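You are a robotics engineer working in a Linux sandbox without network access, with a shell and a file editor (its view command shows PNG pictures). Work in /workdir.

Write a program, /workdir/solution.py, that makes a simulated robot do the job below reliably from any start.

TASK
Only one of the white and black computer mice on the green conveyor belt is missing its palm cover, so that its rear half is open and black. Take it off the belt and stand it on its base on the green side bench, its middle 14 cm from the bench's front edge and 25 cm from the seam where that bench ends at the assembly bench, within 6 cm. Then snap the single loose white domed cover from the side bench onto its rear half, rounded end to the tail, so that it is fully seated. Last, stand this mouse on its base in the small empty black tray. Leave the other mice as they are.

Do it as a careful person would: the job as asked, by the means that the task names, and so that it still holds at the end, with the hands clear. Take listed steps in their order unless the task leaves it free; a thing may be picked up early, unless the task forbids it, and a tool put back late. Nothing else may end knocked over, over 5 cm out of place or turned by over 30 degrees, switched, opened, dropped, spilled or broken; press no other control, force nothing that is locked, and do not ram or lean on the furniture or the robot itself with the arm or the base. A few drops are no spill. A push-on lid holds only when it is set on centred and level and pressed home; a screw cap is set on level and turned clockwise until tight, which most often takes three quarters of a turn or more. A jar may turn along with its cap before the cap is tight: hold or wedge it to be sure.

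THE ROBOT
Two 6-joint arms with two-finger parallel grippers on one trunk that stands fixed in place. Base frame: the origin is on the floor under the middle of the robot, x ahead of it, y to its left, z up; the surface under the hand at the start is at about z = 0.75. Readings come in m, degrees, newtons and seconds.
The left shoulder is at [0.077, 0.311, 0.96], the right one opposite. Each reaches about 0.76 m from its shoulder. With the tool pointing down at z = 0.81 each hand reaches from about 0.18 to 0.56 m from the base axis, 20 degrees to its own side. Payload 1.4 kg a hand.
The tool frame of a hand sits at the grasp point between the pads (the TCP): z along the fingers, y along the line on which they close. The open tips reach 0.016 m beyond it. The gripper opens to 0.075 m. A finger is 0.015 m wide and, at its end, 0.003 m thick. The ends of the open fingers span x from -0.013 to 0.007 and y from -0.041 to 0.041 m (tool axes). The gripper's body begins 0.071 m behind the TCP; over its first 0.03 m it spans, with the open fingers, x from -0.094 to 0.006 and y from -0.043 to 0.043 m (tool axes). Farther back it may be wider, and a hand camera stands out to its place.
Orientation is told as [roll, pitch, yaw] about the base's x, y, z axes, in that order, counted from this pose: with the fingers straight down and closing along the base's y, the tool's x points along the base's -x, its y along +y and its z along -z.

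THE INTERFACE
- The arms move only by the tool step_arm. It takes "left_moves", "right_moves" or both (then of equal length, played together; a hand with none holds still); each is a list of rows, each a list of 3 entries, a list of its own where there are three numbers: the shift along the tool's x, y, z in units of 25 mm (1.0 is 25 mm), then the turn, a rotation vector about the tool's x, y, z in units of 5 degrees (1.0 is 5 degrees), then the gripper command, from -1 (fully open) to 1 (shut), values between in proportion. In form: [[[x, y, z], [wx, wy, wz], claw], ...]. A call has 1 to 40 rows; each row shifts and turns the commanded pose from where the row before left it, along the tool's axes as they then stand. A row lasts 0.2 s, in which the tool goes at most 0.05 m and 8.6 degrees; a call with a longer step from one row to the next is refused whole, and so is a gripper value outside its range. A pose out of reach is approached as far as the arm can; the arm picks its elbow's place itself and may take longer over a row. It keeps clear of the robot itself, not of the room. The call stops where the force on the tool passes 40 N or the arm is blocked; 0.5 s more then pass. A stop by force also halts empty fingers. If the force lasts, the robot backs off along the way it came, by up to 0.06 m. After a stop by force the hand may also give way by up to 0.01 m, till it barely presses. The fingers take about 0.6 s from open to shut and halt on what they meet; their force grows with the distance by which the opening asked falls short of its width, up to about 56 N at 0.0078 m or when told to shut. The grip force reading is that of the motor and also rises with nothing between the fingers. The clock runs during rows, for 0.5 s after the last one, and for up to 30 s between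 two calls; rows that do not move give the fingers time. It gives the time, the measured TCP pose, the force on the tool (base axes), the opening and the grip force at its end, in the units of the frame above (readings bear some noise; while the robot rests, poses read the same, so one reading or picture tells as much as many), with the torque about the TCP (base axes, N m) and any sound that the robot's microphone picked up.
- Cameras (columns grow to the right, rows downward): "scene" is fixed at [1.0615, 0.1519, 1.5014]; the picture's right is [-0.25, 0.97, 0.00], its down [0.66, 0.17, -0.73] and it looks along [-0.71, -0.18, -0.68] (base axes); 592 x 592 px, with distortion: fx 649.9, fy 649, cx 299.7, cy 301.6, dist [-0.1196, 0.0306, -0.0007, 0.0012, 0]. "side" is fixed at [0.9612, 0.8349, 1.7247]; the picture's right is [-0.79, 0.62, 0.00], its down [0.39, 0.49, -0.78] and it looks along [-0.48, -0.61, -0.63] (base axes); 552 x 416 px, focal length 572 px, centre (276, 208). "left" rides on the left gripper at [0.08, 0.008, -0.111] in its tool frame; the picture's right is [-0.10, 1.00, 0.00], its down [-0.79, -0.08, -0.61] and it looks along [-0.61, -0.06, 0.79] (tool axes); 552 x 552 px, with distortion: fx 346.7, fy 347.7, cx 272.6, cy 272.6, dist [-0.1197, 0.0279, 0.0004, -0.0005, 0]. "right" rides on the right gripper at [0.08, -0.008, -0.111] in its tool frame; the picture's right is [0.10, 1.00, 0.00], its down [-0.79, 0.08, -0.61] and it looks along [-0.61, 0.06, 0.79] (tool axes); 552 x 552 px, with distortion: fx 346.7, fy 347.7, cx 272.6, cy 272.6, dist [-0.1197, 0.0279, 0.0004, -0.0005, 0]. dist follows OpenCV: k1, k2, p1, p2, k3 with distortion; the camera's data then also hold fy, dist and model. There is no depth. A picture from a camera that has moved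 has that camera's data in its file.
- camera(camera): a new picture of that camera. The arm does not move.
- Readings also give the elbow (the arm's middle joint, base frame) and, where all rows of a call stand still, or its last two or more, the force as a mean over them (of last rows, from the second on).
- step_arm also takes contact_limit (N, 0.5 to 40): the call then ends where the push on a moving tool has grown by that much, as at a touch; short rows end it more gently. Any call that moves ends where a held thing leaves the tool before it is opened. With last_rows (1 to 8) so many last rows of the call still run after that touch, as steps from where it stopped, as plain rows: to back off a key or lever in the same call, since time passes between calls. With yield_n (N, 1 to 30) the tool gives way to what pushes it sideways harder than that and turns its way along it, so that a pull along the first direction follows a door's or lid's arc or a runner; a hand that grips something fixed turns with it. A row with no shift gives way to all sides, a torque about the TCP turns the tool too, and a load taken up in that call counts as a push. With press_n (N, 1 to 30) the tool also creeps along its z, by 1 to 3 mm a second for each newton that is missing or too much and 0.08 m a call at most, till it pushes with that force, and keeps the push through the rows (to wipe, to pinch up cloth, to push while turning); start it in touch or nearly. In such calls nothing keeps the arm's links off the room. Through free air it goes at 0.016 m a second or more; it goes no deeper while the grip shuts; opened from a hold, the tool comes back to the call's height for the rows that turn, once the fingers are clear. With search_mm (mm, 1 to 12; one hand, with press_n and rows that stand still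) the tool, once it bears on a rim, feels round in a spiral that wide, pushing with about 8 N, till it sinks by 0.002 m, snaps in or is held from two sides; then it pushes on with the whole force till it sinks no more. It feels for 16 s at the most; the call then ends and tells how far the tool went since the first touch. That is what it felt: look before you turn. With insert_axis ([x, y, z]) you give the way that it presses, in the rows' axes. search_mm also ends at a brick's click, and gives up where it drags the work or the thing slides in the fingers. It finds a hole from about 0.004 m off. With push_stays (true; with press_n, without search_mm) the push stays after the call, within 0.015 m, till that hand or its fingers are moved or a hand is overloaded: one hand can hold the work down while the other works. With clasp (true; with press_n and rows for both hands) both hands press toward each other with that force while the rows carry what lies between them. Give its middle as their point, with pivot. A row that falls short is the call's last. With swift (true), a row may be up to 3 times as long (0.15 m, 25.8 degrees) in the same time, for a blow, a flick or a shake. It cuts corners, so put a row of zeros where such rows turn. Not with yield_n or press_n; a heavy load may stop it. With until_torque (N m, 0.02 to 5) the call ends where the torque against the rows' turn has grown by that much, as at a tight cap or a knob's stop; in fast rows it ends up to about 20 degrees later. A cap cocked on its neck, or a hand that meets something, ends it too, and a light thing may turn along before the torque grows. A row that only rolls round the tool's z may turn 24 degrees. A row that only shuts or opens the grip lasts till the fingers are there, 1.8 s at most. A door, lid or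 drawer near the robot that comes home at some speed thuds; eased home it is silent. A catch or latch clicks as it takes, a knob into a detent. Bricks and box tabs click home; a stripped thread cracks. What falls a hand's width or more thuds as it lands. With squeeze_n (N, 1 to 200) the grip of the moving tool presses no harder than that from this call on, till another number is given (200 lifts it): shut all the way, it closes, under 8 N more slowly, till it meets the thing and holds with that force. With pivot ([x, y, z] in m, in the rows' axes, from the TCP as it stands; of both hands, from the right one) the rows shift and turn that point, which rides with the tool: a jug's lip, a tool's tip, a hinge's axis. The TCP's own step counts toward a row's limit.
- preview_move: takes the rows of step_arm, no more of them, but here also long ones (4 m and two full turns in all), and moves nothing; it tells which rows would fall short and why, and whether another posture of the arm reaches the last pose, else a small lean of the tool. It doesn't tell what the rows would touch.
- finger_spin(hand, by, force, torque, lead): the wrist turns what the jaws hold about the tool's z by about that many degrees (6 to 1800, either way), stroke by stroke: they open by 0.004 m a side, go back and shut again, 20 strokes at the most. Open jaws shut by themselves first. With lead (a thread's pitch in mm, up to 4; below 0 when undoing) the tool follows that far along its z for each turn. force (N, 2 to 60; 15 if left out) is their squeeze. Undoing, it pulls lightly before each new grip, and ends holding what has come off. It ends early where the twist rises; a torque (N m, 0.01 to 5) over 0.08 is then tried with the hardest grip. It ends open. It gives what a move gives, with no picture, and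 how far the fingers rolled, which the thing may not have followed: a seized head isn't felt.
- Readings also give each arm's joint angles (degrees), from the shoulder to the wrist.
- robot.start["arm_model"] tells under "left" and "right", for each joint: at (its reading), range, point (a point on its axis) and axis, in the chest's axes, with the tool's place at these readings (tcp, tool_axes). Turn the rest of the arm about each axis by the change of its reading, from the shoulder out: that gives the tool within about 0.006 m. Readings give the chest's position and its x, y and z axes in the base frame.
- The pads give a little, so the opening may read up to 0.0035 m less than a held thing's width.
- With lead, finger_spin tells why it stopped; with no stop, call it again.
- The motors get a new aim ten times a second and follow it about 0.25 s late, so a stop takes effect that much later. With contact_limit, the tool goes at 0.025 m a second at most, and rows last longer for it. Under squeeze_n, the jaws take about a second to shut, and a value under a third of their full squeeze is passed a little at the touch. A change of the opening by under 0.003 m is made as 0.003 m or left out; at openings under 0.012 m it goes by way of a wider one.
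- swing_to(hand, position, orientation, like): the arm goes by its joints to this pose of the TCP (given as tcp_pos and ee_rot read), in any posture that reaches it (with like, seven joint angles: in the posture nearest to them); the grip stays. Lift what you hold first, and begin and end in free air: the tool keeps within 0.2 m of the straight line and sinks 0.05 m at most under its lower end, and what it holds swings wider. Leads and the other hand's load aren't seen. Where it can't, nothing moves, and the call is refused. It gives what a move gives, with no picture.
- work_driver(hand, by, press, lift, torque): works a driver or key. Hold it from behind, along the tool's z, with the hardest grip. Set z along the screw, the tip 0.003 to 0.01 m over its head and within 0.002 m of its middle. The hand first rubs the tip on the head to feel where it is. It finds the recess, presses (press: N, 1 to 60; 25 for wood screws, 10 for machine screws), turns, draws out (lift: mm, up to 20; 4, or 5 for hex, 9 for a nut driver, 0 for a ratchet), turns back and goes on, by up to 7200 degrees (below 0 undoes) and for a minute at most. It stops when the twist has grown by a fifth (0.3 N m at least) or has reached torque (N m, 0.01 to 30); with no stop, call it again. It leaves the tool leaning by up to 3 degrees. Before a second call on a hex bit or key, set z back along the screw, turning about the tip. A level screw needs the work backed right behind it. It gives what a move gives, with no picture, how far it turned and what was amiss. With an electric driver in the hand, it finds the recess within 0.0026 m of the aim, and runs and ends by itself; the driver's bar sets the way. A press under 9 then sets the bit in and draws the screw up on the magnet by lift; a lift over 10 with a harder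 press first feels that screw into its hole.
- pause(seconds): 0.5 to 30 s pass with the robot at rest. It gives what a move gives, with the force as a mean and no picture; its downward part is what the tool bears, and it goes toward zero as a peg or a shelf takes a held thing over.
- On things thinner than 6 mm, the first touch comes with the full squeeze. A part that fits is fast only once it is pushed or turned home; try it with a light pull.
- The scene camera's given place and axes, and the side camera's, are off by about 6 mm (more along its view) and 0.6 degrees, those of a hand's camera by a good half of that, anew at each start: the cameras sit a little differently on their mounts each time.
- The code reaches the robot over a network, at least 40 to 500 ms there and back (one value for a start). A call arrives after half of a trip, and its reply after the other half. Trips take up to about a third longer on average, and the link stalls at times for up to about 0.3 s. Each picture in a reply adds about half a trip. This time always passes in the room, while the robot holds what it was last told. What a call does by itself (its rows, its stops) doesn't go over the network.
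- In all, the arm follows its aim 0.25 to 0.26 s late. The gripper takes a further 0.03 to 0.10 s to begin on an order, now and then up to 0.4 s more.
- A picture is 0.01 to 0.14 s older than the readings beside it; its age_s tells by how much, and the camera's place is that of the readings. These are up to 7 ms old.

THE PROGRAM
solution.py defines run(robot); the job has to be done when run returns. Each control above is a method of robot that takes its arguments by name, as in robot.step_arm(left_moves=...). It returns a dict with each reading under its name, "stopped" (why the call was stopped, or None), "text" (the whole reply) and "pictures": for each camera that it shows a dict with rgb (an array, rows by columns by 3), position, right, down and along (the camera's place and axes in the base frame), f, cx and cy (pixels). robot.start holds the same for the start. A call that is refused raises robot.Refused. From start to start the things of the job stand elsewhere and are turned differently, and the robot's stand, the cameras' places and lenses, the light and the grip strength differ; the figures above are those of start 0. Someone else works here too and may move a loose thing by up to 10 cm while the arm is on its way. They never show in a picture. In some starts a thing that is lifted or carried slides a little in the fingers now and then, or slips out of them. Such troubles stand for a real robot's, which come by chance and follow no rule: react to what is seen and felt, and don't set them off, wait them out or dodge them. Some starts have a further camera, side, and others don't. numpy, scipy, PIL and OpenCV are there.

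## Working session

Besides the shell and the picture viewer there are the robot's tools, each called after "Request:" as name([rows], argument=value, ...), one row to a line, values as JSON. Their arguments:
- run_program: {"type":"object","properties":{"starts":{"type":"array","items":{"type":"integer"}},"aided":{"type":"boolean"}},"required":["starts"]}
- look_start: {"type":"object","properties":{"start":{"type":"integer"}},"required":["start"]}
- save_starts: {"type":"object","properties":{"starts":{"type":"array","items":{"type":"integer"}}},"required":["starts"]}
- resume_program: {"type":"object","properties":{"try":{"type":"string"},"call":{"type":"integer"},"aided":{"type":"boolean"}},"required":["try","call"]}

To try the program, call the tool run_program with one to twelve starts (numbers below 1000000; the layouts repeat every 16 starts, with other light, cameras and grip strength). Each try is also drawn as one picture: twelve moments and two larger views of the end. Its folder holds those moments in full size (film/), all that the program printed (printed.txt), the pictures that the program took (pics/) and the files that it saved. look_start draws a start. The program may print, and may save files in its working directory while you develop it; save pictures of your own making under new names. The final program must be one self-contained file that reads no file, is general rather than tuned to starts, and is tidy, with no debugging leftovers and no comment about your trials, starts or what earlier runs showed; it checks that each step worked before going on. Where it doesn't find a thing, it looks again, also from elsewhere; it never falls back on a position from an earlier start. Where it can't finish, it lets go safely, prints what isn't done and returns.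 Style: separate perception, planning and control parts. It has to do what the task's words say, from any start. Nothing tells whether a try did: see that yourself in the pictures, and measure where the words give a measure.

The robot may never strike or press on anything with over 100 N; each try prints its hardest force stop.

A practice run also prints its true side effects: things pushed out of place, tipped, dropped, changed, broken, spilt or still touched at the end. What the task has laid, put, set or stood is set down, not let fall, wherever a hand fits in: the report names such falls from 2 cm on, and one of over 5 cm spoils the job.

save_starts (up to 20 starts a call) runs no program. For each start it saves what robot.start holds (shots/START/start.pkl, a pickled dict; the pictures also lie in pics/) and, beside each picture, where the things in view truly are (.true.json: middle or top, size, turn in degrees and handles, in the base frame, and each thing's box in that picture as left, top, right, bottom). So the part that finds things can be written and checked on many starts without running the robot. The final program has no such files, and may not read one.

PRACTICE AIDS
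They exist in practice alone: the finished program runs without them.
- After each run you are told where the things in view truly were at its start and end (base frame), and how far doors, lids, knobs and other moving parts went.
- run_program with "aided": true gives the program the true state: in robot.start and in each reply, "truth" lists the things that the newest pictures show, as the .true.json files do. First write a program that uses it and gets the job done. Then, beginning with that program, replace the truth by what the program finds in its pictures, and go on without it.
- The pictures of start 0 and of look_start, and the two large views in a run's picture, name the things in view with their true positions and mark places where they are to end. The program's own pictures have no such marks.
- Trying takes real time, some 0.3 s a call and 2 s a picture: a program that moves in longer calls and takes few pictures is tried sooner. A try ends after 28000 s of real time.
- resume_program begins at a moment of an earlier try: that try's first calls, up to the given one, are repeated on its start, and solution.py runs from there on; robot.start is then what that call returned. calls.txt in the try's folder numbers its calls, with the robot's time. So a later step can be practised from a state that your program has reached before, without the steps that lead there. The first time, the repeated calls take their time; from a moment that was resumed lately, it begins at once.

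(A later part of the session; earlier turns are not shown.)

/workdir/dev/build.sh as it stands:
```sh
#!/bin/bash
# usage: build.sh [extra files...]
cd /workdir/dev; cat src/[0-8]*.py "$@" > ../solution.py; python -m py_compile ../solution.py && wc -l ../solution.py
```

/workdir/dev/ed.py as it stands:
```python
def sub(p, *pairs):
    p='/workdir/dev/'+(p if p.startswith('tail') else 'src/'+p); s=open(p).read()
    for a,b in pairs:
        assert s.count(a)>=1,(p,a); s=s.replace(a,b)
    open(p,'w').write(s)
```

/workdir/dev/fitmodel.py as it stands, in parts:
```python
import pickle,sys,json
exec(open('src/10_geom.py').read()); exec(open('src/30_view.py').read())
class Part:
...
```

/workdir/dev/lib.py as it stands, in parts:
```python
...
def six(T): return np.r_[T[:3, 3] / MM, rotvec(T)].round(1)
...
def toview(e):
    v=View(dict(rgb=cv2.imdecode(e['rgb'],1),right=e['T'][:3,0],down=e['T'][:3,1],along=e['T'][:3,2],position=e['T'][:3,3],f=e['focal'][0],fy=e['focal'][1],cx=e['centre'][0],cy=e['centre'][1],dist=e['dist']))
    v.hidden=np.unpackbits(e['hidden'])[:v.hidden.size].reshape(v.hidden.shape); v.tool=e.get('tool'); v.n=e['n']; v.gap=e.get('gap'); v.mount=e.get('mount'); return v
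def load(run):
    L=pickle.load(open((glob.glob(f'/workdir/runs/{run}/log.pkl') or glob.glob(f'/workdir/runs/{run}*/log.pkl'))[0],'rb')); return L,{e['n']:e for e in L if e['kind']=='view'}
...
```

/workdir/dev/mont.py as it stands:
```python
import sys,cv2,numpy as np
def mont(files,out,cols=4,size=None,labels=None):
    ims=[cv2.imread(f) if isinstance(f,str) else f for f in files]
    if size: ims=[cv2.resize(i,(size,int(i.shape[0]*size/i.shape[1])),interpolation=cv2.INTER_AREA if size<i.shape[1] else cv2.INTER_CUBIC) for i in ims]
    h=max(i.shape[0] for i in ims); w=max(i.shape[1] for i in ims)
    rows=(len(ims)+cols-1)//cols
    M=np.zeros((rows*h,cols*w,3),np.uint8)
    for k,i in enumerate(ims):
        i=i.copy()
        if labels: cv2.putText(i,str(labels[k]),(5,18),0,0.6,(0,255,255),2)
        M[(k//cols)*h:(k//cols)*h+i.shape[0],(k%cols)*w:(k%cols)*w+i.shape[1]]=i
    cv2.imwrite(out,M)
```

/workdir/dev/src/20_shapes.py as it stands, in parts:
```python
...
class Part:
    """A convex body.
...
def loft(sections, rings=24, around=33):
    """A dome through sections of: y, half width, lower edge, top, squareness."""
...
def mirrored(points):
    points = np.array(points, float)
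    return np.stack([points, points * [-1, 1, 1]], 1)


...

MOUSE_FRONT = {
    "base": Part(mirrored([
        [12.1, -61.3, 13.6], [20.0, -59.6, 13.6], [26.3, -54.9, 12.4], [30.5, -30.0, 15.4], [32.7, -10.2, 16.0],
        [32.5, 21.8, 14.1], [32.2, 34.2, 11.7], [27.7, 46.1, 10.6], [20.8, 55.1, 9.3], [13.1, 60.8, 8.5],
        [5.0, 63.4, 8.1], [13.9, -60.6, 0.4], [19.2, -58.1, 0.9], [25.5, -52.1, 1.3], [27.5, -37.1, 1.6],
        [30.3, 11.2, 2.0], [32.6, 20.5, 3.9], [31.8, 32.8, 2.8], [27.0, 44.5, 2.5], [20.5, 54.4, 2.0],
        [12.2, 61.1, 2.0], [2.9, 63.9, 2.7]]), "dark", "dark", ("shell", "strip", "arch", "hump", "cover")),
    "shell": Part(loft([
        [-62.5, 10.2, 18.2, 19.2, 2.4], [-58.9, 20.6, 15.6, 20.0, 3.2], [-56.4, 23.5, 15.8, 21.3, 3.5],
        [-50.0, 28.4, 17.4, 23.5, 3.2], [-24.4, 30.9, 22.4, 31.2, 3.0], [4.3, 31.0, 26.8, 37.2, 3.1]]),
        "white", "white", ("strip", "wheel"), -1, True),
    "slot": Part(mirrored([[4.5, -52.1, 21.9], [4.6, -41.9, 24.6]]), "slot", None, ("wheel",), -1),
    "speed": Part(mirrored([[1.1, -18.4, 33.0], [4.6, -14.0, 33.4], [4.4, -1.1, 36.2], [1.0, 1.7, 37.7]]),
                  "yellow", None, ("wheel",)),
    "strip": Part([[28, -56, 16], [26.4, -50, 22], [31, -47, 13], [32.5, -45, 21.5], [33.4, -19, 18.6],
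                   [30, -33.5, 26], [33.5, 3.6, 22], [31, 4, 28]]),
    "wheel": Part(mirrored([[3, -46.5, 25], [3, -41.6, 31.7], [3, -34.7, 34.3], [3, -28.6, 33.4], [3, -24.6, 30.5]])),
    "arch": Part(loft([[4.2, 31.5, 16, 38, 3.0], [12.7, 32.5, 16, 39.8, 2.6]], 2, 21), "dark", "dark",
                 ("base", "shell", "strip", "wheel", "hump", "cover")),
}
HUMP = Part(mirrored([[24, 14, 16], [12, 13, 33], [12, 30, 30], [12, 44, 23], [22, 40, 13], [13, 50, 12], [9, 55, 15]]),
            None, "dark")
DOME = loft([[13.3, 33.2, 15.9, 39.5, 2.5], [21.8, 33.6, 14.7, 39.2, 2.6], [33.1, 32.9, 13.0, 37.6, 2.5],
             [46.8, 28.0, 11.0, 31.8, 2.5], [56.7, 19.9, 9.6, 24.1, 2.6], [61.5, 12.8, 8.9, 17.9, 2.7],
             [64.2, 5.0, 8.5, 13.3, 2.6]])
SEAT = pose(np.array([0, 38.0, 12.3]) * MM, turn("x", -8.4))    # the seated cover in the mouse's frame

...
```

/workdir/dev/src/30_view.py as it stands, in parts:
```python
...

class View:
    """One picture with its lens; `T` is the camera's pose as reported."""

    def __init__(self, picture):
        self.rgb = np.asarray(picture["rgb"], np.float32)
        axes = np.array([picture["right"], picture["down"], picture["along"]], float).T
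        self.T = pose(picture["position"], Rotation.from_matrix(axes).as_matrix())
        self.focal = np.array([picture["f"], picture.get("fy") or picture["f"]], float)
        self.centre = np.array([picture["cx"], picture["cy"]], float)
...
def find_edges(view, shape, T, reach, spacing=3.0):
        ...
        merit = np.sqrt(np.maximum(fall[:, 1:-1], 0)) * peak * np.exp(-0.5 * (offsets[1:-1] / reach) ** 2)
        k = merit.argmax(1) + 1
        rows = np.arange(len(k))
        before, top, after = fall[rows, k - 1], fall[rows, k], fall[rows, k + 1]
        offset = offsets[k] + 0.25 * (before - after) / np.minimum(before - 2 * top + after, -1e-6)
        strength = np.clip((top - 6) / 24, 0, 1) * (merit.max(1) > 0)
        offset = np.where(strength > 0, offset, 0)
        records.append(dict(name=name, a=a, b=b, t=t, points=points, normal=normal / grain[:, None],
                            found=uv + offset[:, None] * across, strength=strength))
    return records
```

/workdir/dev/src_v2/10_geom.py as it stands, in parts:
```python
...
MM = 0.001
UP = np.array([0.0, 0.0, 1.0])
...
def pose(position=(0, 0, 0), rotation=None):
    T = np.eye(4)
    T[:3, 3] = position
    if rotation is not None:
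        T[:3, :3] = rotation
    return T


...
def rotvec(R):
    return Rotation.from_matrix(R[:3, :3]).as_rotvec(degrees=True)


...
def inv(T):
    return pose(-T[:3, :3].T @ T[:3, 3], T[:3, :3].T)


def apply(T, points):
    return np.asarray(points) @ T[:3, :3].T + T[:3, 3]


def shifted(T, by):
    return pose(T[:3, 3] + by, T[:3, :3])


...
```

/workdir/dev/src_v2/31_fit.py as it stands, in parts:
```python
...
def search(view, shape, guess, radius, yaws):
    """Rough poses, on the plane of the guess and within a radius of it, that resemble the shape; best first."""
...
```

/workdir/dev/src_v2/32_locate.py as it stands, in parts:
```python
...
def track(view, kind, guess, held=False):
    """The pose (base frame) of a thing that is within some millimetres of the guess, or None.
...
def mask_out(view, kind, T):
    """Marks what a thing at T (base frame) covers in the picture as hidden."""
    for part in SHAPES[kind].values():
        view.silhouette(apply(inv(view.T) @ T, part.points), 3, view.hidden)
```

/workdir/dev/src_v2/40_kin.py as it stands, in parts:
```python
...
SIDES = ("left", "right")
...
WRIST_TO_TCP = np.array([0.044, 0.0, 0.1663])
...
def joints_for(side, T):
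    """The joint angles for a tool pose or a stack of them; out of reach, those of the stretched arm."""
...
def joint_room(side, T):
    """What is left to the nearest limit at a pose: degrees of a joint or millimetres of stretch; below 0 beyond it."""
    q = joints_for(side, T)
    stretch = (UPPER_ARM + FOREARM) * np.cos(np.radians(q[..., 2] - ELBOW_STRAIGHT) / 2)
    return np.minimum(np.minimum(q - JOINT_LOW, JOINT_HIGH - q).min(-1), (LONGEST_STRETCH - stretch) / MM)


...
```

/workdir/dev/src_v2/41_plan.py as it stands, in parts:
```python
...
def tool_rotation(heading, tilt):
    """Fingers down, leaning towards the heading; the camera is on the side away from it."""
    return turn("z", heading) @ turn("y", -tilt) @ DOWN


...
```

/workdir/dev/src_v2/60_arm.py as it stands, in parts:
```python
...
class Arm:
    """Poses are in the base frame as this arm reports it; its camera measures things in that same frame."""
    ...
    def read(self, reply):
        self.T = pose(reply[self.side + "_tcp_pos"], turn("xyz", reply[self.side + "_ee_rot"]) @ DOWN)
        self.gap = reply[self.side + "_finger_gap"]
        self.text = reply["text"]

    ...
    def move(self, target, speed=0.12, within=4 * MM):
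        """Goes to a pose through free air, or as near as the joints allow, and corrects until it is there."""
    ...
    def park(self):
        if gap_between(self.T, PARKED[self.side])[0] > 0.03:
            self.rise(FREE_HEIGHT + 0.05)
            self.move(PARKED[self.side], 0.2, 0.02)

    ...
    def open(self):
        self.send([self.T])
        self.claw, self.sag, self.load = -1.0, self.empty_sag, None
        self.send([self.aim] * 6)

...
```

```bash
cd /workdir/dev && export OMP_NUM_THREADS=1 OPENBLAS_NUM_THREADS=1; python - <<'E'
import re
from ed import sub
s=open('src/20_shapes.py').read()
a=s.index('MOUSE_FRONT = {'); b=s.index('SEAT = pose(')
new='''MOUSE_FRONT = {
    "base": Part(mirrored([
        [12.1, -61.3, 13.6], [20.1, -59.8, 13.6], [26.4, -54.6, 12.4], [30.6, -30.0, 15.4], [32.6, -10.2, 16.0],
        [32.6, 21.8, 14.2], [32.2, 34.2, 11.7], [28.0, 46.2, 10.5], [20.9, 55.2, 9.3], [13.2, 60.9, 8.6],
        [5.0, 63.5, 8.2], [14.0, -60.7, 0.1], [19.4, -58.2, 0.8], [25.5, -52.5, 1.4], [27.5, -37.1, 1.7],
        [30.3, 11.2, 2.0], [32.6, 20.5, 4.0], [32.0, 32.9, 2.9], [26.9, 44.5, 2.6], [20.5, 54.3, 2.3],
        [12.2, 61.3, 1.9], [3.5, 64.5, 2.0]]), "dark", "dark", ("shell", "strip", "arch", "hump", "cover")),
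    "shell": Part(loft([
        [-62.2, 10.6, 18.1, 19.1, 2.3], [-58.7, 20.5, 15.5, 20.2, 3.2], [-56.2, 23.5, 15.6, 21.2, 3.6],
        [-50.3, 28.2, 17.3, 23.1, 3.2], [-24.5, 30.7, 22.4, 31.0, 3.0], [4.0, 31.0, 25.8, 37.4, 3.4]]),
        "white", "white", ("strip", "wheel"), -1, True),
    "slot": Part(mirrored([[4.6, -52.5, 22.2], [4.9, -42.0, 24.8]]), "slot", None, ("wheel",), -1),
    "speed": Part(mirrored([[0.6, -18.3, 33.3], [4.2, -14.3, 34.0], [4.1, -1.9, 36.9], [0.6, 1.3, 37.9]]),
                  "yellow", None, ("wheel",)),
    "strip": Part([[28, -56, 16], [26.4, -50, 22], [31, -47, 13], [32.5, -45, 21.5], [33.4, -19, 18.6],
                   [30, -33.5, 26], [33.5, 3.6, 22], [31, 4, 28]]),
    "wheel": Part(mirrored([[3, -46.5, 25], [3, -41.6, 31.7], [3, -34.7, 34.3], [3, -28.6, 33.4], [3, -24.6, 30.5]])),
    "arch": Part(loft([[4.2, 32.3, 16.2, 38.3, 3.2], [11.3, 32.3, 16.5, 38.4, 3.0]], 2, 21), "dark", "dark",
                 ("base", "shell", "strip", "wheel", "hump", "cover")),
}
HUMP = Part(mirrored([[24, 14, 16], [12, 13, 33], [12, 30, 30], [12, 44, 23], [22, 40, 13], [13, 50, 12], [9, 55, 15]]),
            None, "dark")
DOME = loft([[15.0, 32.8, 15.6, 39.9, 2.5], [21.9, 32.6, 14.6, 39.8, 2.5], [32.5, 32.2, 13.1, 38.2, 2.6],
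             [47.0, 27.5, 11.3, 31.9, 2.6], [56.7, 19.6, 9.8, 24.3, 2.5], [61.5, 12.6, 9.0, 18.2, 2.7],
             [64.0, 5.3, 8.6, 13.2, 2.6]])
'''
open('src/20_shapes.py','w').write(s[:a]+new+s[b:])
sub('30_view.py',('class View:','''BLOOM = {"white": 0.34, "yellow": 0.43, "dark": 0.14, "slot": -0.19}     # pixels by which a part looks too large


class View:'''),('found=uv + offset[:, None] * across, strength','found=uv + offset[:, None] * across - BLOOM[part.colour] * normal, strength'))
E
cat > t11.py <<'E'
from lib import *
def tv(V,n,e=None):
    v=toview(V[n]); return v
for run in ['016_start1']+['017_start%d'%s for s in (0,2,5,6,8,10,14,15)]:
    L,V=load(run); tr=[e for e in L if e['kind']=='track']; o=[]
    for a,b in zip(tr,tr[1:]):
        if a['n']==b['n'] and a['what']=='cover' and b['what']=='open mouse' and a['T'] is not None and b['T'] is not None:
            v=toview(V[a['n']]); C=track(v,'cover',a['T']@pose([0,-.002,.002]))
            if C is None: continue
            mask_out(v,'cover',C); M=track(v,'open mouse',b['T'])
            if M is not None: o.append((a['n'],v.gap,six(inv(M@SEAT)@C),six(inv(M@SEAT)@v.tool)))
    print(run); k=[i for i,x in enumerate(o) if x[1]>.07][0]
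    for x in o[k-1:k+2]: print('   ',x[0],'%.0f'%(x[1]*1000),x[2])
E
python t11.py
```

```text
016_start1
    76 65 [-0.1  0.8  3.   0.9  0.6  0.6]
    81 75 [ 0.5 -0.2  0.5 -0.2  1.   0.7]
    93 75 [ 0.1  0.  -0.5 -0.3  0.6  0.5]
017_start0
    68 64 [-1.3 -2.2  3.5  0.5  0.7  0.7]
    73 74 [-2.3 -2.   0.7 -2.5 -1.1  1. ]
    129 75 [-4.6  4.6 -4.1  1.5 -8.4  3.3]
017_start2
    64 65 [-1.5 -1.   4.   0.6  0.5  0.6]
    69 75 [ 0.3 -0.3  0.5 -0.3 -0.1 -0.2]
    82 75 [ 0.1 -0.1 -0.4 -0.3 -0.3 -0.3]
017_start5
    75 65 [-0.1 -1.4  4.8  0.7  1.   0.7]
    80 75 [ 0.5 -0.4  1.3  0.3  0.1 -0.1]
    92 74 [ 0.   0.2 -0.3 -0.   0.2  0.1]
017_start6
    107 65 [-0.8 -0.7  4.4  0.6  1.   0.5]
    112 75 [-0.1 -0.6  0.6 -0.4  0.4  0.3]
    126 75 [ 0.3 -0.3 -0.  -0.3 -0.1  0.1]
017_start8
    68 65 [ 0.1 -0.8  3.9  1.   0.3 -0.1]
    73 75 [ 0.1 -0.1  1.2  0.6 -0.3  0. ]
    86 74 [ 0.1  0.3  0.3  0.5 -0.3 -0. ]
017_start10
    71 65 [-0.3 -1.7  3.1  0.5 -0.7  0.2]
    76 75 [ 0.4 -0.1  1.3  0.3 -0.  -0.7]
    88 75 [ 0.2  0.3 -0.2  0.2 -0.3 -0.7]
017_start14
    92 65 [0.  0.9 1.8 1.1 0.3 0.1]
    98 75 [ 0.6  0.   1.3  0.3 -1.   0.1]
    111 75 [ 0.3  0.3 -0.3  0.  -0.8  0. ]
017_start15
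    116 65 [-2.8 -0.   4.5  1.3  0.8  1.7]
    121 75 [-2.5 -2.1  1.2 -2.  -1.1  1.3]
    158 75 [-2.2 -2.5  1.6 -2.1 -0.9  0.9]
```

```bash
cd /workdir/dev && grep -h "out of reach" ../runs/017_start14/out.txt | cut -c1-400; cat > exp3.py <<'E'


import pickle
def run(robot):
    out=[]
    for side,sg in (("left",1),("right",-1)):
        arm=Arm(robot,side)
        if side=="left": Arm(robot,"right").park()
        else: arm.park(); Arm_l.park()
        Arm_l=arm
        for tilt in (0,16,30,42):
            for heading in (-90,-60,-30,0,30,60):
                for y in ((-0.15,0.0,0.1,0.2,0.3) if side=="left" else (0.1,0.3)):
                    Ts=[pose((x,sg*y,0.79),tool_rotation(sg*heading,tilt)) for x in np.arange(0.5,0.14,-0.01)]
                    Ts=[T for T in Ts if joint_room(side,T)>3]
                    if not Ts: continue
                    rows=[];last=arm.aim
                    for T in [shifted(Ts[0],.06*UP)]+Ts:
                        s,last=inv(last)@T,T; rows.append([(s[:3,3]/.025).tolist(),(rotvec(s)/5).tolist(),-1])
                    try: r=robot.preview_move(**{side+"_moves":rows}); t=r["text"]
                    except robot.Refused as e: t="REFUSED "+str(e)
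                    out.append((side,tilt,heading,y,Ts,t))
    pickle.dump(out,open("prev.pkl","wb"))
E
./build.sh exp3.py
```

```text
   ! 23 step_arm ["left hand out of reach, approached as far as the arm can: row 19 (row 19: the arm would meet the robot's body; short by 0.006 m and 0.0 degrees)"]
   ! 25 step_arm ["left hand out of reach, approached as far as the arm can: row 2 (row 2: the arm would meet the robot's body; short by 0.011 m and 3.0 degrees)"]
1312 ../solution.py
```

Request:
run_program(starts=[1])

```text
start 1: the program crashed; ended at 17 s after 120 calls; force stops 0; side effects: none; picture: runs/018_start1/film.png
truly, at the start (base frame, m): loose-covered mouse middle [0.527, 0.21, 0.772], turned -153.0 degrees; side bench top [0.29, 0.13, 0.75], turned -90.0 degrees; black tray top [0.233, -0.307, 0.754], turned 3.0 degrees; bag of light guides middle [0.305, 0.55, 0.798], turned -90.0 degrees; frosted light guide middle [0.465, -0.165, 0.757], turned -81.0 degrees; frosted light guide middle [0.48, -0.188, 0.759], turned 0.0 degrees; frosted light guide middle [0.495, -0.189, 0.758], turned -134.0 degrees; frosted light guide middle [0.505, -0.214, 0.77], turned -180.0 degrees; frosted light guide middle [0.498, -0.201, 0.76], turned -110.0 degrees; frosted light guide middle [0.493, -0.175, 0.752], turned -157.0 degrees; white palm cover middle [0.29, -0.02, 0.762], turned -90.0 degrees; frosted light guide middle [0.506, -0.218, 0.761], turned -111.0 degrees; frosted light guide middle [0.52, -0.202, 0.767], turned 52.0 degrees; frosted light guide middle [0.512, -0.224, 0.754], turned -131.0 degrees; frosted light guide middle [0.52, -0.225, 0.762], turned -8.0 degrees; frosted light guide middle [0.55, -0.192, 0.766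], turned -148.0 degrees
truly, at the end (base frame, m): loose-covered mouse middle [0.527, 0.21, 0.772], turned -153.0 degrees; side bench top [0.29, 0.13, 0.75], turned -90.0 degrees; black tray top [0.233, -0.307, 0.754], turned 3.0 degrees; bag of light guides middle [0.305, 0.55, 0.798], turned -90.0 degrees; right mouse button middle [0.524, 0.368, 0.78], turned to -0.0 degrees (shut 0.0, open 1.0); scroll wheel middle [0.516, 0.35, 0.777], turned to -0.0 degrees (shut 0.0, open 360.0); left mouse button middle [0.524, 0.332, 0.78], turned to -0.0 degrees (shut 0.0, open 1.0); yellow speed button middle [0.541, 0.35, 0.787], slid to -0.0 (shut 0.0, open 0.001); yellow thumb button middle [0.538, 0.319, 0.775], slid to -0.0 (shut 0.0, open 0.001); finished mouse middle [0.551, 0.35, 0.772], turned -90.0 degrees; frosted light guide middle [0.561, 0.35, 0.781], turned -90.0 degrees; left mouse button middle [0.504, 0.689, 0.78], turned to -0.0 degrees (shut 0.0, open 1.0); yellow thumb button middle [0.514, 0.673, 0.775], slid to -0.0 (shut 0.0, open 0.001); scroll wheel middle [0.5, 0.709, 0.777], turned to -0.0 degrees (shut 0.0, open 360.0); yellow speed button middle [0.524, 0.703, 0.787], slid to -0.0 (shut 0.0, open 0.001); scroll wheel middle [0.512, 0.241, 0.777], turned to -0.0 degrees (shut 0.0, open 360.0)
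truly, parts that move: right mouse button turns from 0 (shut) to 1 (open) degrees: -0 at the start, -0 to -0 on the way, -0 at the end; scroll wheel turns from 0 (shut) to 360 (open) degrees: -0 at the start, -0 to -0 on the way, -0 at the end; left mouse button turns from 0 (shut) to 1 (open) degrees: -0 at the start, -0 to -0 on the way, -0 at the end; yellow speed button slides from 0 (shut) to 1 (open) mm: -0 at the start, -0 to -0 on the way, -0 at the end; yellow thumb button slides from 0 (shut) to 1 (open) mm: -0 at the start, -0 to -0 on the way, -0 at the end; left mouse button turns from 0 (shut) to 1 (open) degrees: -0 at the start, -0 to -0 on the way, -0 at the end; scroll wheel turns from 0 (shut) to 360 (open) degrees: -0 at the start, -0 to -0 on the way, -0 at the end; scroll wheel turns from 0 (shut) to 360 (open) degrees: -0 at the start, -0 to -0 on the way, -0 at the end
Traceback (most recent call last):
  File "solution.py", line 871, in send
    reply = self.robot.step_arm(**{self.side + "_moves": rows}, **options)
Refused: row 1 steps farther than a row can; nothing moved

During handling of the above exception, another exception occurred:

Traceback (most recent call last):
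  File "solution.py", line 1298, in run
    else: arm.park(); Arm_l.park()
          ~~~~~~~~^^
  File "solution.py", line 921, in park
    self.move(PARKED[self.side], 0.2, 0.02)
    ~~~~~~~~~^^^^^^^^^^^^^^^^^^^^^^^^^^^^^^
  File "solution.py", line 900, in move
    if not self.send(aims):
           ~~~~~~~~~^^^^^^
  File "solution.py", line 873, in send
    raise Trouble("a move was refused (%s)" % refusal)
<run_path>.Trouble: a move was refused (row 1 steps farther than a row can; nothing moved)
```

```bash
cd /workdir/dev && python - <<'E'
s=open('exp3.py').read()
s=s.replace('''    out=[]
''','''    out=[]; A={s:Arm(robot,s) for s in SIDES}
''').replace('''        arm=Arm(robot,side)
        if side=="left": Arm(robot,"right").park()
        else: arm.park(); Arm_l.park()
        Arm_l=arm
''','''        arm=A[side]; A["right" if side=="left" else "left"].park(); arm.move(pose((.36,sg*.2,.9),tool_rotation(0,0)))
''')
open('exp3.py','w').write(s)
E
./build.sh exp3.py
```

```text
1309 ../solution.py
```

Request:
run_program(starts=[1])

```text
start 1: the program ran to its end; ended at 29 s after 169 calls; force stops 0; side effects: none; picture: runs/019_start1/film.png
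truly, at the start (base frame, m): loose-covered mouse middle [0.527, 0.21, 0.772], turned -153.0 degrees; side bench top [0.29, 0.13, 0.75], turned -90.0 degrees; black tray top [0.233, -0.307, 0.754], turned 3.0 degrees; bag of light guides middle [0.305, 0.55, 0.798], turned -90.0 degrees; frosted light guide middle [0.465, -0.165, 0.757], turned -81.0 degrees; frosted light guide middle [0.48, -0.188, 0.759], turned 0.0 degrees; frosted light guide middle [0.495, -0.189, 0.758], turned -134.0 degrees; frosted light guide middle [0.505, -0.214, 0.77], turned -180.0 degrees; frosted light guide middle [0.498, -0.201, 0.76], turned -110.0 degrees; frosted light guide middle [0.493, -0.175, 0.752], turned -157.0 degrees; white palm cover middle [0.29, -0.02, 0.762], turned -90.0 degrees; frosted light guide middle [0.506, -0.218, 0.761], turned -111.0 degrees; frosted light guide middle [0.52, -0.202, 0.767], turned 52.0 degrees; frosted light guide middle [0.512, -0.224, 0.754], turned -131.0 degrees; frosted light guide middle [0.52, -0.225, 0.762], turned -8.0 degrees; frosted light guide middle [0.55, -0.192, 0.766], turned -148.0 degrees
truly, at the end (base frame, m): loose-covered mouse middle [0.527, 0.21, 0.772], turned -153.0 degrees; side bench top [0.29, 0.13, 0.75], turned -90.0 degrees; black tray top [0.233, -0.307, 0.754], turned 3.0 degrees; bag of light guides middle [0.305, 0.55, 0.798], turned -90.0 degrees; frosted light guide middle [0.465, -0.165, 0.757], turned -81.0 degrees; frosted light guide middle [0.48, -0.188, 0.759], turned 0.0 degrees; frosted light guide middle [0.498, -0.201, 0.76], turned -110.0 degrees; frosted light guide middle [0.505, -0.214, 0.77], turned -180.0 degrees; frosted light guide middle [0.495, -0.189, 0.758], turned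 -134.0 degrees; frosted light guide middle [0.493, -0.175, 0.752], turned -157.0 degrees; frosted light guide middle [0.506, -0.218, 0.761], turned -111.0 degrees; frosted light guide middle [0.52, -0.202, 0.767], turned 52.0 degrees; frosted light guide middle [0.512, -0.224, 0.754], turned -131.0 degrees; frosted light guide middle [0.52, -0.225, 0.762], turned -8.0 degrees; black parts tray middle [0.233, -0.307, 0.76], turned 3.0 degrees; frosted light guide middle [0.537, -0.215, 0.763], turned 95.0 degrees
truly, parts that move: right mouse button turns from 0 (shut) to 1 (open) degrees: -0 at the start, -0 to -0 on the way, -0 at the end; scroll wheel turns from 0 (shut) to 360 (open) degrees: -0 at the start, -0 to -0 on the way, -0 at the end; left mouse button turns from 0 (shut) to 1 (open) degrees: -0 at the start, -0 to -0 on the way, -0 at the end; yellow speed button slides from 0 (shut) to 1 (open) mm: -0 at the start, -0 to -0 on the way, -0 at the end; yellow thumb button slides from 0 (shut) to 1 (open) mm: -0 at the start, -0 to -0 on the way, -0 at the end; left mouse button turns from 0 (shut) to 1 (open) degrees: -0 at the start, -0 to -0 on the way, -0 at the end; left mouse button turns from 0 (shut) to 1 (open) degrees: -0 at the start, -0 to -0 on the way, -0 at the end; scroll wheel turns from 0 (shut) to 360 (open) degrees: -0 at the start, -0 to -0 on the way, -0 at the end
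```

```bash
cd /workdir/dev && cat > t12.py <<'E'
from lib import *
import re
D=pickle.load(open('../runs/019_start1/prev.pkl','rb'))
print(len(D)); 
import collections
print(collections.Counter(re.sub(r'-?[\d.]+','N',d[5])[:150] for d in D).most_common(8))
for side,tilt,h,y,Ts,t in D:
    m=re.search(r"row (\d+)[^;]*?body",t)
    if m:
        k=int(re.findall(r'row (\d+)',m.group(0))[-1])-2; T=Ts[max(k,0)]; q=joints_for(side,T); w=T[:3,3]-T[:3,:3]@WRIST_TO_TCP
        print(side[0],tilt,h,y,'k',k,'x %.2f'%T[0,3],'wrist',(w*1000).round(0),'cam',(apply(T,[.08,0,-.111])*1000).round(0),'q',q.round(0))
E
python t12.py | cut -c1-700 | head -70
```

```text
165
[("left hand would fall short: row N, N, N, N, N, N, N, N (row N: the arm would meet the robot's body; short by N m and N degrees; no clear posture reach", 22), ("left hand would fall short: row N, N, N, N, N, N, N (row N: the arm would meet the robot's body; short by N m and N degrees; no clear posture reaches ", 17), ("right hand would fall short: row N, N, N, N, N, N, N (row N: the arm would meet the robot's body; short by N m and N degrees; no clear posture reaches", 12), ("left hand would fall short: row N, N, N, N, N (row N: the arm would meet the robot's body; short by N m and N degrees; no clear posture reaches the la", 11), ('every row is in reach', 10), ("left hand would fall short
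l 0 -90 0.0 k 23 x 0.22 wrist [220. -44. 956.] cam [220.  80. 901.] q [-65.  35. 103.  41.  -0. -25.]
l 0 -90 0.1 k 28 x 0.22 wrist [220.  56. 956.] cam [220. 180. 901.] q [-57.  20. 128.  32.  -0. -33.]
l 0 -90 0.2 k 28 x 0.22 wrist [220. 156. 956.] cam [220. 280. 901.] q [-42.   7. 146.  27.  -0. -48.]
l 0 -90 0.3 k 28 x 0.22 wrist [220. 256. 956.] cam [220. 380. 901.] q [-15.  -4. 157.  26.  -0. -75.]
l 0 -60 0.1 k 28 x 0.22 wrist [242.  62. 956.] cam [180. 169. 901.] q [-53.  22. 126.  32.  -0.  -7.]
l 0 -60 0.2 k 28 x 0.22 wrist [242. 162. 956.] cam [180. 269. 901.] q [-37.   9. 143.  27.  -0. -23.]
l 0 -60 0.3 k 28 x 0.22 wrist [242. 262. 956.] cam [180. 369. 901.] q [-12.   1. 153.  26.  -0. -48.]
l 0 -30 0.0 k 24 x 0.19 wrist [228. -22. 956.] cam [121.  40. 901.] q [-62.  33. 108.  39.  -0.  32.]
l 0 -30 0.1 k 30 x 0.19 wrist [228.  78. 956.] cam [121. 140. 901.] q [-53.  18. 131.  31.  -0.  23.]
l 0 -30 0.2 k 30 x 0.20 wrist [238. 178. 956.] cam [131. 240. 901.] q [-34.   7. 146.  27.  -0.   4.]
l 0 -30 0.3 k 31 x 0.19 wrist [228. 278. 956.] cam [121. 340. 901.] q [ -7.  -3. 157.  26.  -0. -23.]
l 0 0 0.0 k 28 x 0.16 wrist [204.   0. 956.] cam [ 80.   0. 901.] q [-64.  27. 117.  36.  -0.  64.]
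l 0 0 0.1 k 34 x 0.16 wrist [204. 100. 956.] cam [ 80. 100. 901.] q [-54.  13. 139.  28.  -0.  54.]
l 0 0 0.2 k 34 x 0.16 wrist [204. 200. 956.] cam [ 80. 200. 901.] q [-35.  -1. 155.  26.  -0.  35.]
l 0 0 0.3 k 30 x 0.20 wrist [244. 300. 956.] cam [120. 300. 901.] q [  0.   1. 153.  26.  -0.   0.]
l 0 30 -0.15 k 13 x 0.19 wrist [ 228. -128.  956.] cam [ 121. -190.  901.] q [-69.  51.  74.  54.  -0.  99.]
l 0 30 0.0 k 27 x 0.19 wrist [228.  22. 956.] cam [121. -40. 901.] q [-59.  26. 119.  35.  -0.  89.]
l 0 30 0.1 k 31 x 0.19 wrist [228. 122. 956.] cam [121.  60. 901.] q [-47.  12. 140.  28.  -0.  77.]
l 0 30 0.2 k 31 x 0.19 wrist [228. 222. 956.] cam [121. 160. 901.] q [-25.   1. 153.  26.  -0.  55.]
l 0 30 0.3 k 31 x 0.19 wrist [228. 322. 956.] cam [121. 260. 901.] q [  7.  -3. 157.  26.  -0.  23.]
l 0 60 0.1 k 29 x 0.21 wrist [232. 138. 956.] cam [170.  31. 901.] q [-43.  11. 142.  28.  -0. 103.]
l 0 60 0.2 k 29 x 0.21 wrist [232. 238. 956.] cam [170. 131. 901.] q [-20.   0. 154.  26.  -0.  80.]
l 0 60 0.3 k 29 x 0.21 wrist [232. 338. 956.] cam [170. 231. 901.] q [ 12.  -1. 155.  26.  -0.  48.]
l 16 -90 -0.15 k 14 x 0.22 wrist [ 220. -146.  962.] cam [220. -43. 875.] q [-70.  50.  76.  39.  -5. -19.]
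l 16 -90 0.0 k 28 x 0.22 wrist [220.   4. 962.] cam [220. 107. 875.] q [-62.  24. 121.  21.  -8. -27.]
l 16 -90 0.1 k 28 x 0.22 wrist [220. 104. 962.] cam [220. 207. 875.] q [-51.  10. 141.  16. -10. -38.]
l 16 -90 0.2 k 28 x 0.22 wrist [220. 204. 962.] cam [220. 307. 875.] q [-31.  -2. 155.  19. -14. -58.]
l 16 -90 0.3 k 28 x 0.22 wrist [220. 304. 962.] cam [220. 407. 875.] q [  1.  -6. 158.  29. -16. -91.]
l 16 -60 0.0 k 28 x 0.22 wrist [218.   3. 962.] cam [166.  93. 875.] q [-62.  24. 121.  19.   1.   2.]
l 16 -60 0.1 k 28 x 0.22 wrist [218. 103. 962.] cam [166. 193. 875.] q [-51.   9. 142.  12.  -2.  -8.]
l 16 -60 0.2 k 28 x 0.22 wrist [218. 203. 962.] cam [166. 293. 875.] q [-31.  -4. 157.  13.  -8. -28.]
l 16 -60 0.3 k 28 x 0.22 wrist [218. 303. 962.] cam [166. 393. 875.] q [  1.  -9. 160.  21. -14. -60.]
l 16 -30 0.0 k 29 x 0.21 wrist [207.   2. 962.] cam [117.  54. 875.] q [-64.  24. 122.  21.   9.  33.]
l 16 -30 0.1 k 29 x 0.21 wrist [207. 102. 962.] cam [117. 154. 875.] q [-53.   9. 143.  13.   6.  23.]
l 16 -30 0.2 k 29 x 0.21 wrist [207. 202. 962.] cam [117. 254. 875.] q [-34.  -7. 159.  12.   1.   4.]
l 16 -30 0.3 k 29 x 0.21 wrist [207. 302. 962.] cam [117. 354. 875.] q [  1. -14. 164.  16.  -8. -30.]
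l 16 0 0.0 k 32 x 0.18 wrist [176.   0. 962.] cam [ 73.   0. 875.] q [-69.  23. 122.  29.  15.  68.]
l 16 0 0.1 k 32 x 0.18 wrist [176. 100. 962.] cam [ 73. 100. 875.] q [-60.   7. 145.  20.  14.  59.]
l 16 0 0.2 k 28 x 0.22 wrist [216. 200. 962.] cam [113. 200. 875.] q [-33.  -4. 156.  14.   9.  32.]
l 16 0 0.3 k 27 x 0.23 wrist [226. 300. 962.] cam [123. 300. 875.] q [  0.  -9. 161.  12.  -0.   0.]
l 16 30 0.0 k 29 x 0.21 wrist [207.  -2. 962.] cam [117. -54. 875.] q [-64.  27. 115.  38.  16.  94.]
l 16 30 0.1 k 29 x 0.21 wrist [207.  98. 962.] cam [117.  46. 875.] q [-54.  12. 138.  28.  16.  84.]
l 16 30 0.2 k 29 x 0.21 wrist [207. 198. 962.] cam [117. 146. 875.] q [-35.  -4. 156.  21.  14.  64.]
l 16 30 0.3 k 28 x 0.22 wrist [217. 298. 962.] cam [127. 246. 875.] q [ -1. -11. 162.  15.   8.  30.]
l 16 60 0.1 k 28 x 0.22 wrist [218.  97. 962.] cam [166.   7. 875.] q [-52.  15. 134.  37.  15. 113.]
l 16 60 0.2 k 28 x 0.22 wrist [218. 197. 962.] cam [166. 107. 875.] q [-33.   0. 152.  29.  16.  93.]
l 16 60 0.3 k 28 x 0.22 wrist [218. 297. 962.] cam [166. 207. 875.] q [ -1.  -9. 160.  21.  14.  60.]
l 30 -90 0.0 k 28 x 0.22 wrist [220.  45. 956.] cam [220. 125. 846.] q [-58.  18. 134.   2. -15. -29.]
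l 30 -90 0.1 k 28 x 0.22 wrist [220. 145. 956.] cam [220. 225. 846.] q [-44.   4. 151.   2. -21. -42.]
l 30 -90 0.2 k 28 x 0.22 wrist [220. 245. 956.] cam [220. 325. 846.] q [-19.  -6. 160.  15. -28. -68.]
l 30 -90 0.3 k 28 x 0.22 wrist [220. 345. 956.] cam [220. 425. 846.] q [  16.   -1.  155.   35.  -29. -108.]
l 30 -60 -0.15 k 23 x 0.23 wrist [ 207. -111.  956.] cam [168. -42. 846.] q [-70.  40.  97.  13.   5.   9.]
l 30 -60 0.0 k 27 x 0.23 wrist [207.  39. 956.] cam [168. 108. 846.] q [-61.  17. 136.  -3.   0.   0.]
l 30 -60 0.1 k 27 x 0.23 wrist [207. 139. 956.] cam [168. 208. 846.] q [-48.   3. 155.  -7.  -6. -11.]
l 30 -60 0.2 k 27 x 0.23 wrist [207. 239. 956.] cam [168. 308. 846.] q [-22. -11. 166.   1. -18. -34.]
l 30 -60 0.3 k 27 x 0.23 wrist [207. 339. 956.] cam [168. 408. 846.] q [ 15.  -9. 162.  18. -29. -73.]
l 30 -30 -0.15 k 17 x 0.29 wrist [ 251. -127.  956.] cam [182. -88. 846.] q [-66.  47.  84.  24.  17.  32.]
l 30 -30 0.0 k 21 x 0.29 wrist [251.  23. 956.] cam [182.  62. 846.] q [-55.  24. 126.   3.  12.  22.]
l 30 -30 0.1 k 21 x 0.29 wrist [251. 123. 956.] cam [182. 162. 846.] q [-43.  11. 145.  -5.   6.  11.]
l 30 -30 0.2 k 21 x 0.29 wrist [251. 223. 956.] cam [182. 262. 846.] q [-22.   0. 157.  -7.  -4.  -7.]
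l 30 -30 0.3 k 21 x 0.29 wrist [251. 323. 956.] cam [182. 362. 846.] q [  7.  -3. 159.  -1. -17. -33.]
l 30 0 0.0 k 19 x 0.31 wrist [265.   0. 956.] cam [185.   0. 846.] q [-56.  29. 115.  18.  24.  52.]
l 30 0 0.1 k 19 x 0.31 wrist [265. 100. 956.] cam [185. 100. 846.] q [-44.  16. 137.   5.  20.  40.]
l 30 0 0.2 k 19 x 0.31 wrist [265. 200. 956.] cam [185. 200. 846.] q [-26.   5. 152.  -4.  13.  23.]
l 30 0 0.3 k 19 x 0.31 wrist [265. 300. 956.] cam [185. 300. 846.] q [  0.  -0. 158.  -8.  -0.   0.]
l 30 30 0.0 k 21 x 0.29 wrist [251. -23. 956.] cam [182. -62. 846.] q [-59.  35. 105.  40.  30.  89.]
l 30 30 0.1 k 21 x 0.29 wrist [251.  77. 956.] cam [182.  38. 846.] q [-49.  19. 130.  25.  29.  78.]
l 30 30 0.2 k 21 x 0.29 wrist [251. 177. 956.] cam [182. 138. 846.] q [-33.   6. 148.  11.  26.  59.]
```

```bash
cd /workdir/dev && cat > t12.py <<'E'
from lib import *
import re
D=pickle.load(open('../runs/019_start1/prev.pkl','rb'))
B=np.array([[0,45,12,10],[0,-45,12,10],[0,58,-40,12],[0,-58,-40,12],[-75,50,-68,14],[-75,-50,-68,14],[80,0,-111,34]])*MM
def room(T):
    p=apply(T,B[:,:3]); return (np.maximum(p[:,0]-.153,p[:,2]-.83)-B[:,3]).min()/MM
o=[]
for side,tilt,h,y,Ts,t in D:
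    m=re.search(r"row (\d+)[^;]*?body",t)
    k=int(re.findall(r'row (\d+)',m.group(0))[-1])-2 if m else len(Ts)
    m2=re.search(r'short: row (\d+)',t); k2=int(m2.group(1))-2 if m2 else len(Ts)
    r=[min(room(T),156-joints_for(side,T)[2]) for T in Ts]; kp=next((i for i,x in enumerate(r) if x<0),len(Ts))
    o.append(kp-k2)
    if kp-k2>0 or kp-k2<-3: print(side[0],tilt,h,y,'actual',k,k2,'pred',kp,'x %.2f'%Ts[min(max(k2,0),len(Ts)-1)][0,3],'room %.0f'%room(Ts[min(max(k2,0),len(Ts)-1)]),joints_for(side,Ts[min(max(k2,0),len(Ts)-1)]).round(0),t[:150] if k!=k2 else '')
print(np.unique(o,return_counts=True))
E
python t12.py | cut -c1-260 | head -50
```

```text
l 0 -90 -0.15 actual 10 -1 pred 2 x 0.24 room 17 [-70.  74.  31.  76.  -0. -20.] left hand would fall short: row 1, 4, 5, 6, 7, 8, 9, 10, 11 (row 1: joint 4 at its end (1 is at the shoulder); short by 0.006 m and 1.0 degrees; no cl
l 0 -60 -0.15 actual 9 -1 pred 2 x 0.23 room 15 [-69.  73.  32.  75.  -0.   9.] left hand would fall short: row 1, 4, 5, 6, 7, 8, 9, 10 (row 1: joint 4 at its end (1 is at the shoulder); short by 0.006 m and 1.0 degrees; no clear 
l 0 -60 0.0 actual 30 -1 pred 23 x 0.44 room 213 [-40.  73.  31.  75.  -0. -20.] left hand would fall short: row 1, 25, 26, 27, 28, 29, 30, 31 (row 1: joint 4 at its end (1 is at the shoulder); short by 0.006 m and 1.0 degrees; no 
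l 0 -60 0.1 actual 28 28 pred 29 x 0.22 room 5 [-53.  22. 126.  32.  -0.  -7.] 
l 0 -60 0.2 actual 28 28 pred 29 x 0.22 room 5 [-37.   9. 143.  27.  -0. -23.] 
l 0 -60 0.3 actual 28 28 pred 29 x 0.22 room 5 [-12.   1. 153.  26.  -0. -48.] 
l 0 -30 -0.15 actual 11 -1 pred 6 x 0.25 room 37 [-64.  73.  33.  74.  -0.  34.] left hand would fall short: row 1, 8, 9, 10, 11, 12 (row 1: joint 4 at its end (1 is at the shoulder); short by 0.005 m and 0.0 degrees; no clear post
l 0 -30 0.2 actual 30 30 pred 31 x 0.20 room 6 [-34.   7. 146.  27.  -0.   4.] 
l 0 0 -0.15 actual 15 -1 pred 13 x 0.29 room 37 [-59.  75.  29.  76.  -0.  59.] left hand would fall short: row 1, 15, 16 (row 1: joint 4 at its end (1 is at the shoulder); short by 0.009 m and 0.0 degrees; no clear posture reache
l 0 0 0.3 actual 30 30 pred 32 x 0.20 room 35 [  0.   1. 153.  26.  -0.   0.] 
l 16 -60 -0.15 actual 23 -1 pred 15 x 0.37 room 129 [-55.  72.  34.  58.  -1.  -4.] left hand would fall short: row 1, 17, 18, 19, 20, 21, 22, 23, 24 (row 1: the arm can't take that pose from this posture; short by 0.005 m and 1.0 deg
l 16 -30 -0.15 actual 23 -1 pred 17 x 0.37 room 90 [-56.  73.  31.  61.   7.  25.] left hand would fall short: row 1, 18, 19, 20, 21, 22, 23, 24 (row 1: the arm can't take that pose from this posture; short by 0.009 m and 1.0 degrees
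l 16 -30 0.0 actual 29 29 pred 30 x 0.21 room 6 [-64.  24. 122.  21.   9.  33.] 
l 16 -30 0.1 actual 29 29 pred 30 x 0.21 room 6 [-53.   9. 143.  13.   6.  23.] 
l 16 -30 0.3 actual 29 29 pred 25 x 0.21 room 6 [  1. -14. 164.  16.  -8. -30.] 
l 16 0 -0.15 actual 21 -1 pred 18 x 0.35 room 56 [-58.  71.  35.  65.  13.  56.] left hand would fall short: row 1, 19, 20, 21, 22 (row 1: the arm can't take that pose from this posture; short by 0.005 m and 0.0 degrees; no clear p
l 16 0 0.0 actual 32 32 pred 33 x 0.18 room 4 [-69.  23. 122.  29.  15.  68.] 
l 16 0 0.1 actual 32 32 pred 33 x 0.18 room 4 [-60.   7. 145.  20.  14.  59.] 
l 16 30 -0.15 actual 19 -1 pred 13 x 0.33 room 50 [-59.  73.  31.  76.  16.  89.] left hand would fall short: row 1, 14, 15, 16, 17, 18, 19, 20 (row 1: joint 4 at its end (1 is at the shoulder); short by 0.008 m and 1.0 degrees; no 
l 16 30 0.0 actual 29 29 pred 30 x 0.21 room 6 [-64.  27. 115.  38.  16.  94.] 
l 16 30 0.1 actual 29 29 pred 30 x 0.21 room 6 [-54.  12. 138.  28.  16.  84.] 
l 16 30 0.2 actual 29 29 pred 30 x 0.21 room 6 [-35.  -4. 156.  21.  14.  64.] 
l 30 -90 -0.15 actual 30 -1 pred 22 x 0.44 room 217 [-47.  75.  31.  52. -20. -39.] left hand would fall short: row 1, 24, 25, 26, 27, 28, 29, 30, 31 (row 1: the arm can't take that pose from this posture; short by 0.006 m and 1.0 deg
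l 30 -60 0.2 actual 27 27 pred 23 x 0.23 room -18 [-22. -11. 166.   1. -18. -34.] 
l 30 0 -0.15 actual 28 -1 pred 11 x 0.42 room 108 [-55.  74.  31.  57.  24.  51.] left hand would fall short: row 1, 13, 14, 15, 16, 17, 18, 19, 20, 21, 22, 23, 24, 25, 26, 27, 28, 29 (row 1: the arm can't take that pose from this p
l 30 30 -0.15 actual 16 -1 pred 3 x 0.32 room 25 [-65.  74.  31.  78.  30.  96.] left hand would fall short: row 1, 4, 5, 6, 7, 8, 9, 10, 11, 12, 13, 14, 15, 16, 17 (row 1: joint 4 at its end (1 is at the shoulder); short by 0.007 
l 30 60 0.0 actual 13 -1 pred 13 x 0.47 room 221 [-41.  72.  34.  80.  29. 103.] left hand would fall short: row 1 (row 1: joint 4 at its end (1 is at the shoulder); short by 0.007 m and 2.0 degrees; another posture of the arm reac
l 30 60 0.2 actual 25 25 pred 26 x 0.25 room 1 [-40.   9. 144.  32.  30. 101.] 
l 42 -60 0.1 actual 26 26 pred 22 x 0.24 room -14 [-43.   2. 165. -28. -11. -13.] 
l 42 -60 0.2 actual 26 26 pred 19 x 0.25 room -4 [-12.  -8. 170. -13. -30. -40.] 
l 42 -30 0.2 actual 21 21 pred 15 x 0.29 room -13 [-21.  -2. 169. -29.  -6.  -7.] 
l 42 -30 0.3 actual 21 21 pred 16 x 0.29 room -13 [ 14.  -4. 168. -17. -28. -35.] 
l 42 0 -0.15 actual 34 -1 pred 16 x 0.48 room 159 [-53.  77.  29.  45.  32.  44.] left hand would fall short: row 1, 19, 20, 21, 22, 23, 24, 25, 26, 27, 28, 29, 30, 31, 32, 33, 34, 35 (row 1: the arm is stretched; short by 0.007 m a
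l 42 0 0.3 actual 19 19 pred 13 x 0.31 room -11 [  0.  -2. 170. -29.  -0.   0.] 
l 42 30 -0.15 actual 6 -1 pred 0 x 0.28 room -23 [-73.  75.  32.  84.  41. 107.] left hand would fall short: row 1, 2, 3, 4, 5, 6, 7 (row 1: joint 4 at its end (1 is at the shoulder); short by 0.011 m and 2.0 degrees; no clear post
l 42 30 0.3 actual 20 20 pred 16 x 0.30 room -3 [-13.  -2. 166. -17.  27.  35.] 
l 42 60 0.0 actual 3 -1 pred 3 x 0.44 room 186 [-47.  71.  39.  84.  40. 113.] left hand would fall short: row 1 (row 1: joint 4 at its end (1 is at the shoulder); short by 0.009 m and 3.0 degrees; another posture of the arm reac
r 0 0 0.1 actual 36 -1 pred 34 x 0.50 room 233 [ 22.  72.  33.  74.  -0. -22.] right hand would fall short: row 1, 36, 37 (row 1: joint 4 at its end (1 is at the shoulder); short by 0.005 m and 0.0 degrees; no clear posture reach
r 0 0 0.3 actual 30 30 pred 32 x 0.20 room 35 [  0.   1. 153.  26.  -0.   0.] 
r 16 -30 0.1 actual 29 29 pred 30 x 0.21 room 6 [ 53.   9. 143.  13.  -6. -23.] 
r 16 -30 0.3 actual 29 29 pred 25 x 0.21 room 6 [ -1. -14. 164.  16.   8.  30.] 
r 16 0 0.1 actual 32 32 pred 33 x 0.18 room 4 [ 60.   7. 145.  20. -14. -59.] 
r 16 30 0.1 actual 29 29 pred 30 x 0.21 room 6 [ 54.  12. 138.  28. -16. -84.] 
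r 16 30 0.3 actual 29 29 pred 25 x 0.21 room 6 [  1. -14. 164.  16.  -8. -30.] 
r 42 -60 0.1 actual 26 26 pred 22 x 0.24 room -14 [ 43.   2. 165. -28.  11.  13.] 
r 42 -30 0.3 actual 21 21 pred 16 x 0.29 room -13 [-14.  -4. 168. -17.  28.  35.] 
r 42 0 0.3 actual 19 19 pred 13 x 0.31 room -11 [  0.  -2. 170. -29.  -0.   0.] 
r 42 30 0.3 actual 20 20 pred 16 x 0.30 room -3 [ 13.  -2. 166. -17. -27. -35.] 
(array([-7, -6, -5, -4, -3, -2, -1,  0,  1,  2,  3,  4,  7, 12, 14, 16, 17, 18, 19, 23, 24, 35]), array([ 1,  3,  2,  8,  6,  9, 23, 79, 16,  2,  2,  2,  1,  1,  3,  1,  1,  1,  1,  1,  1,  1]))
```

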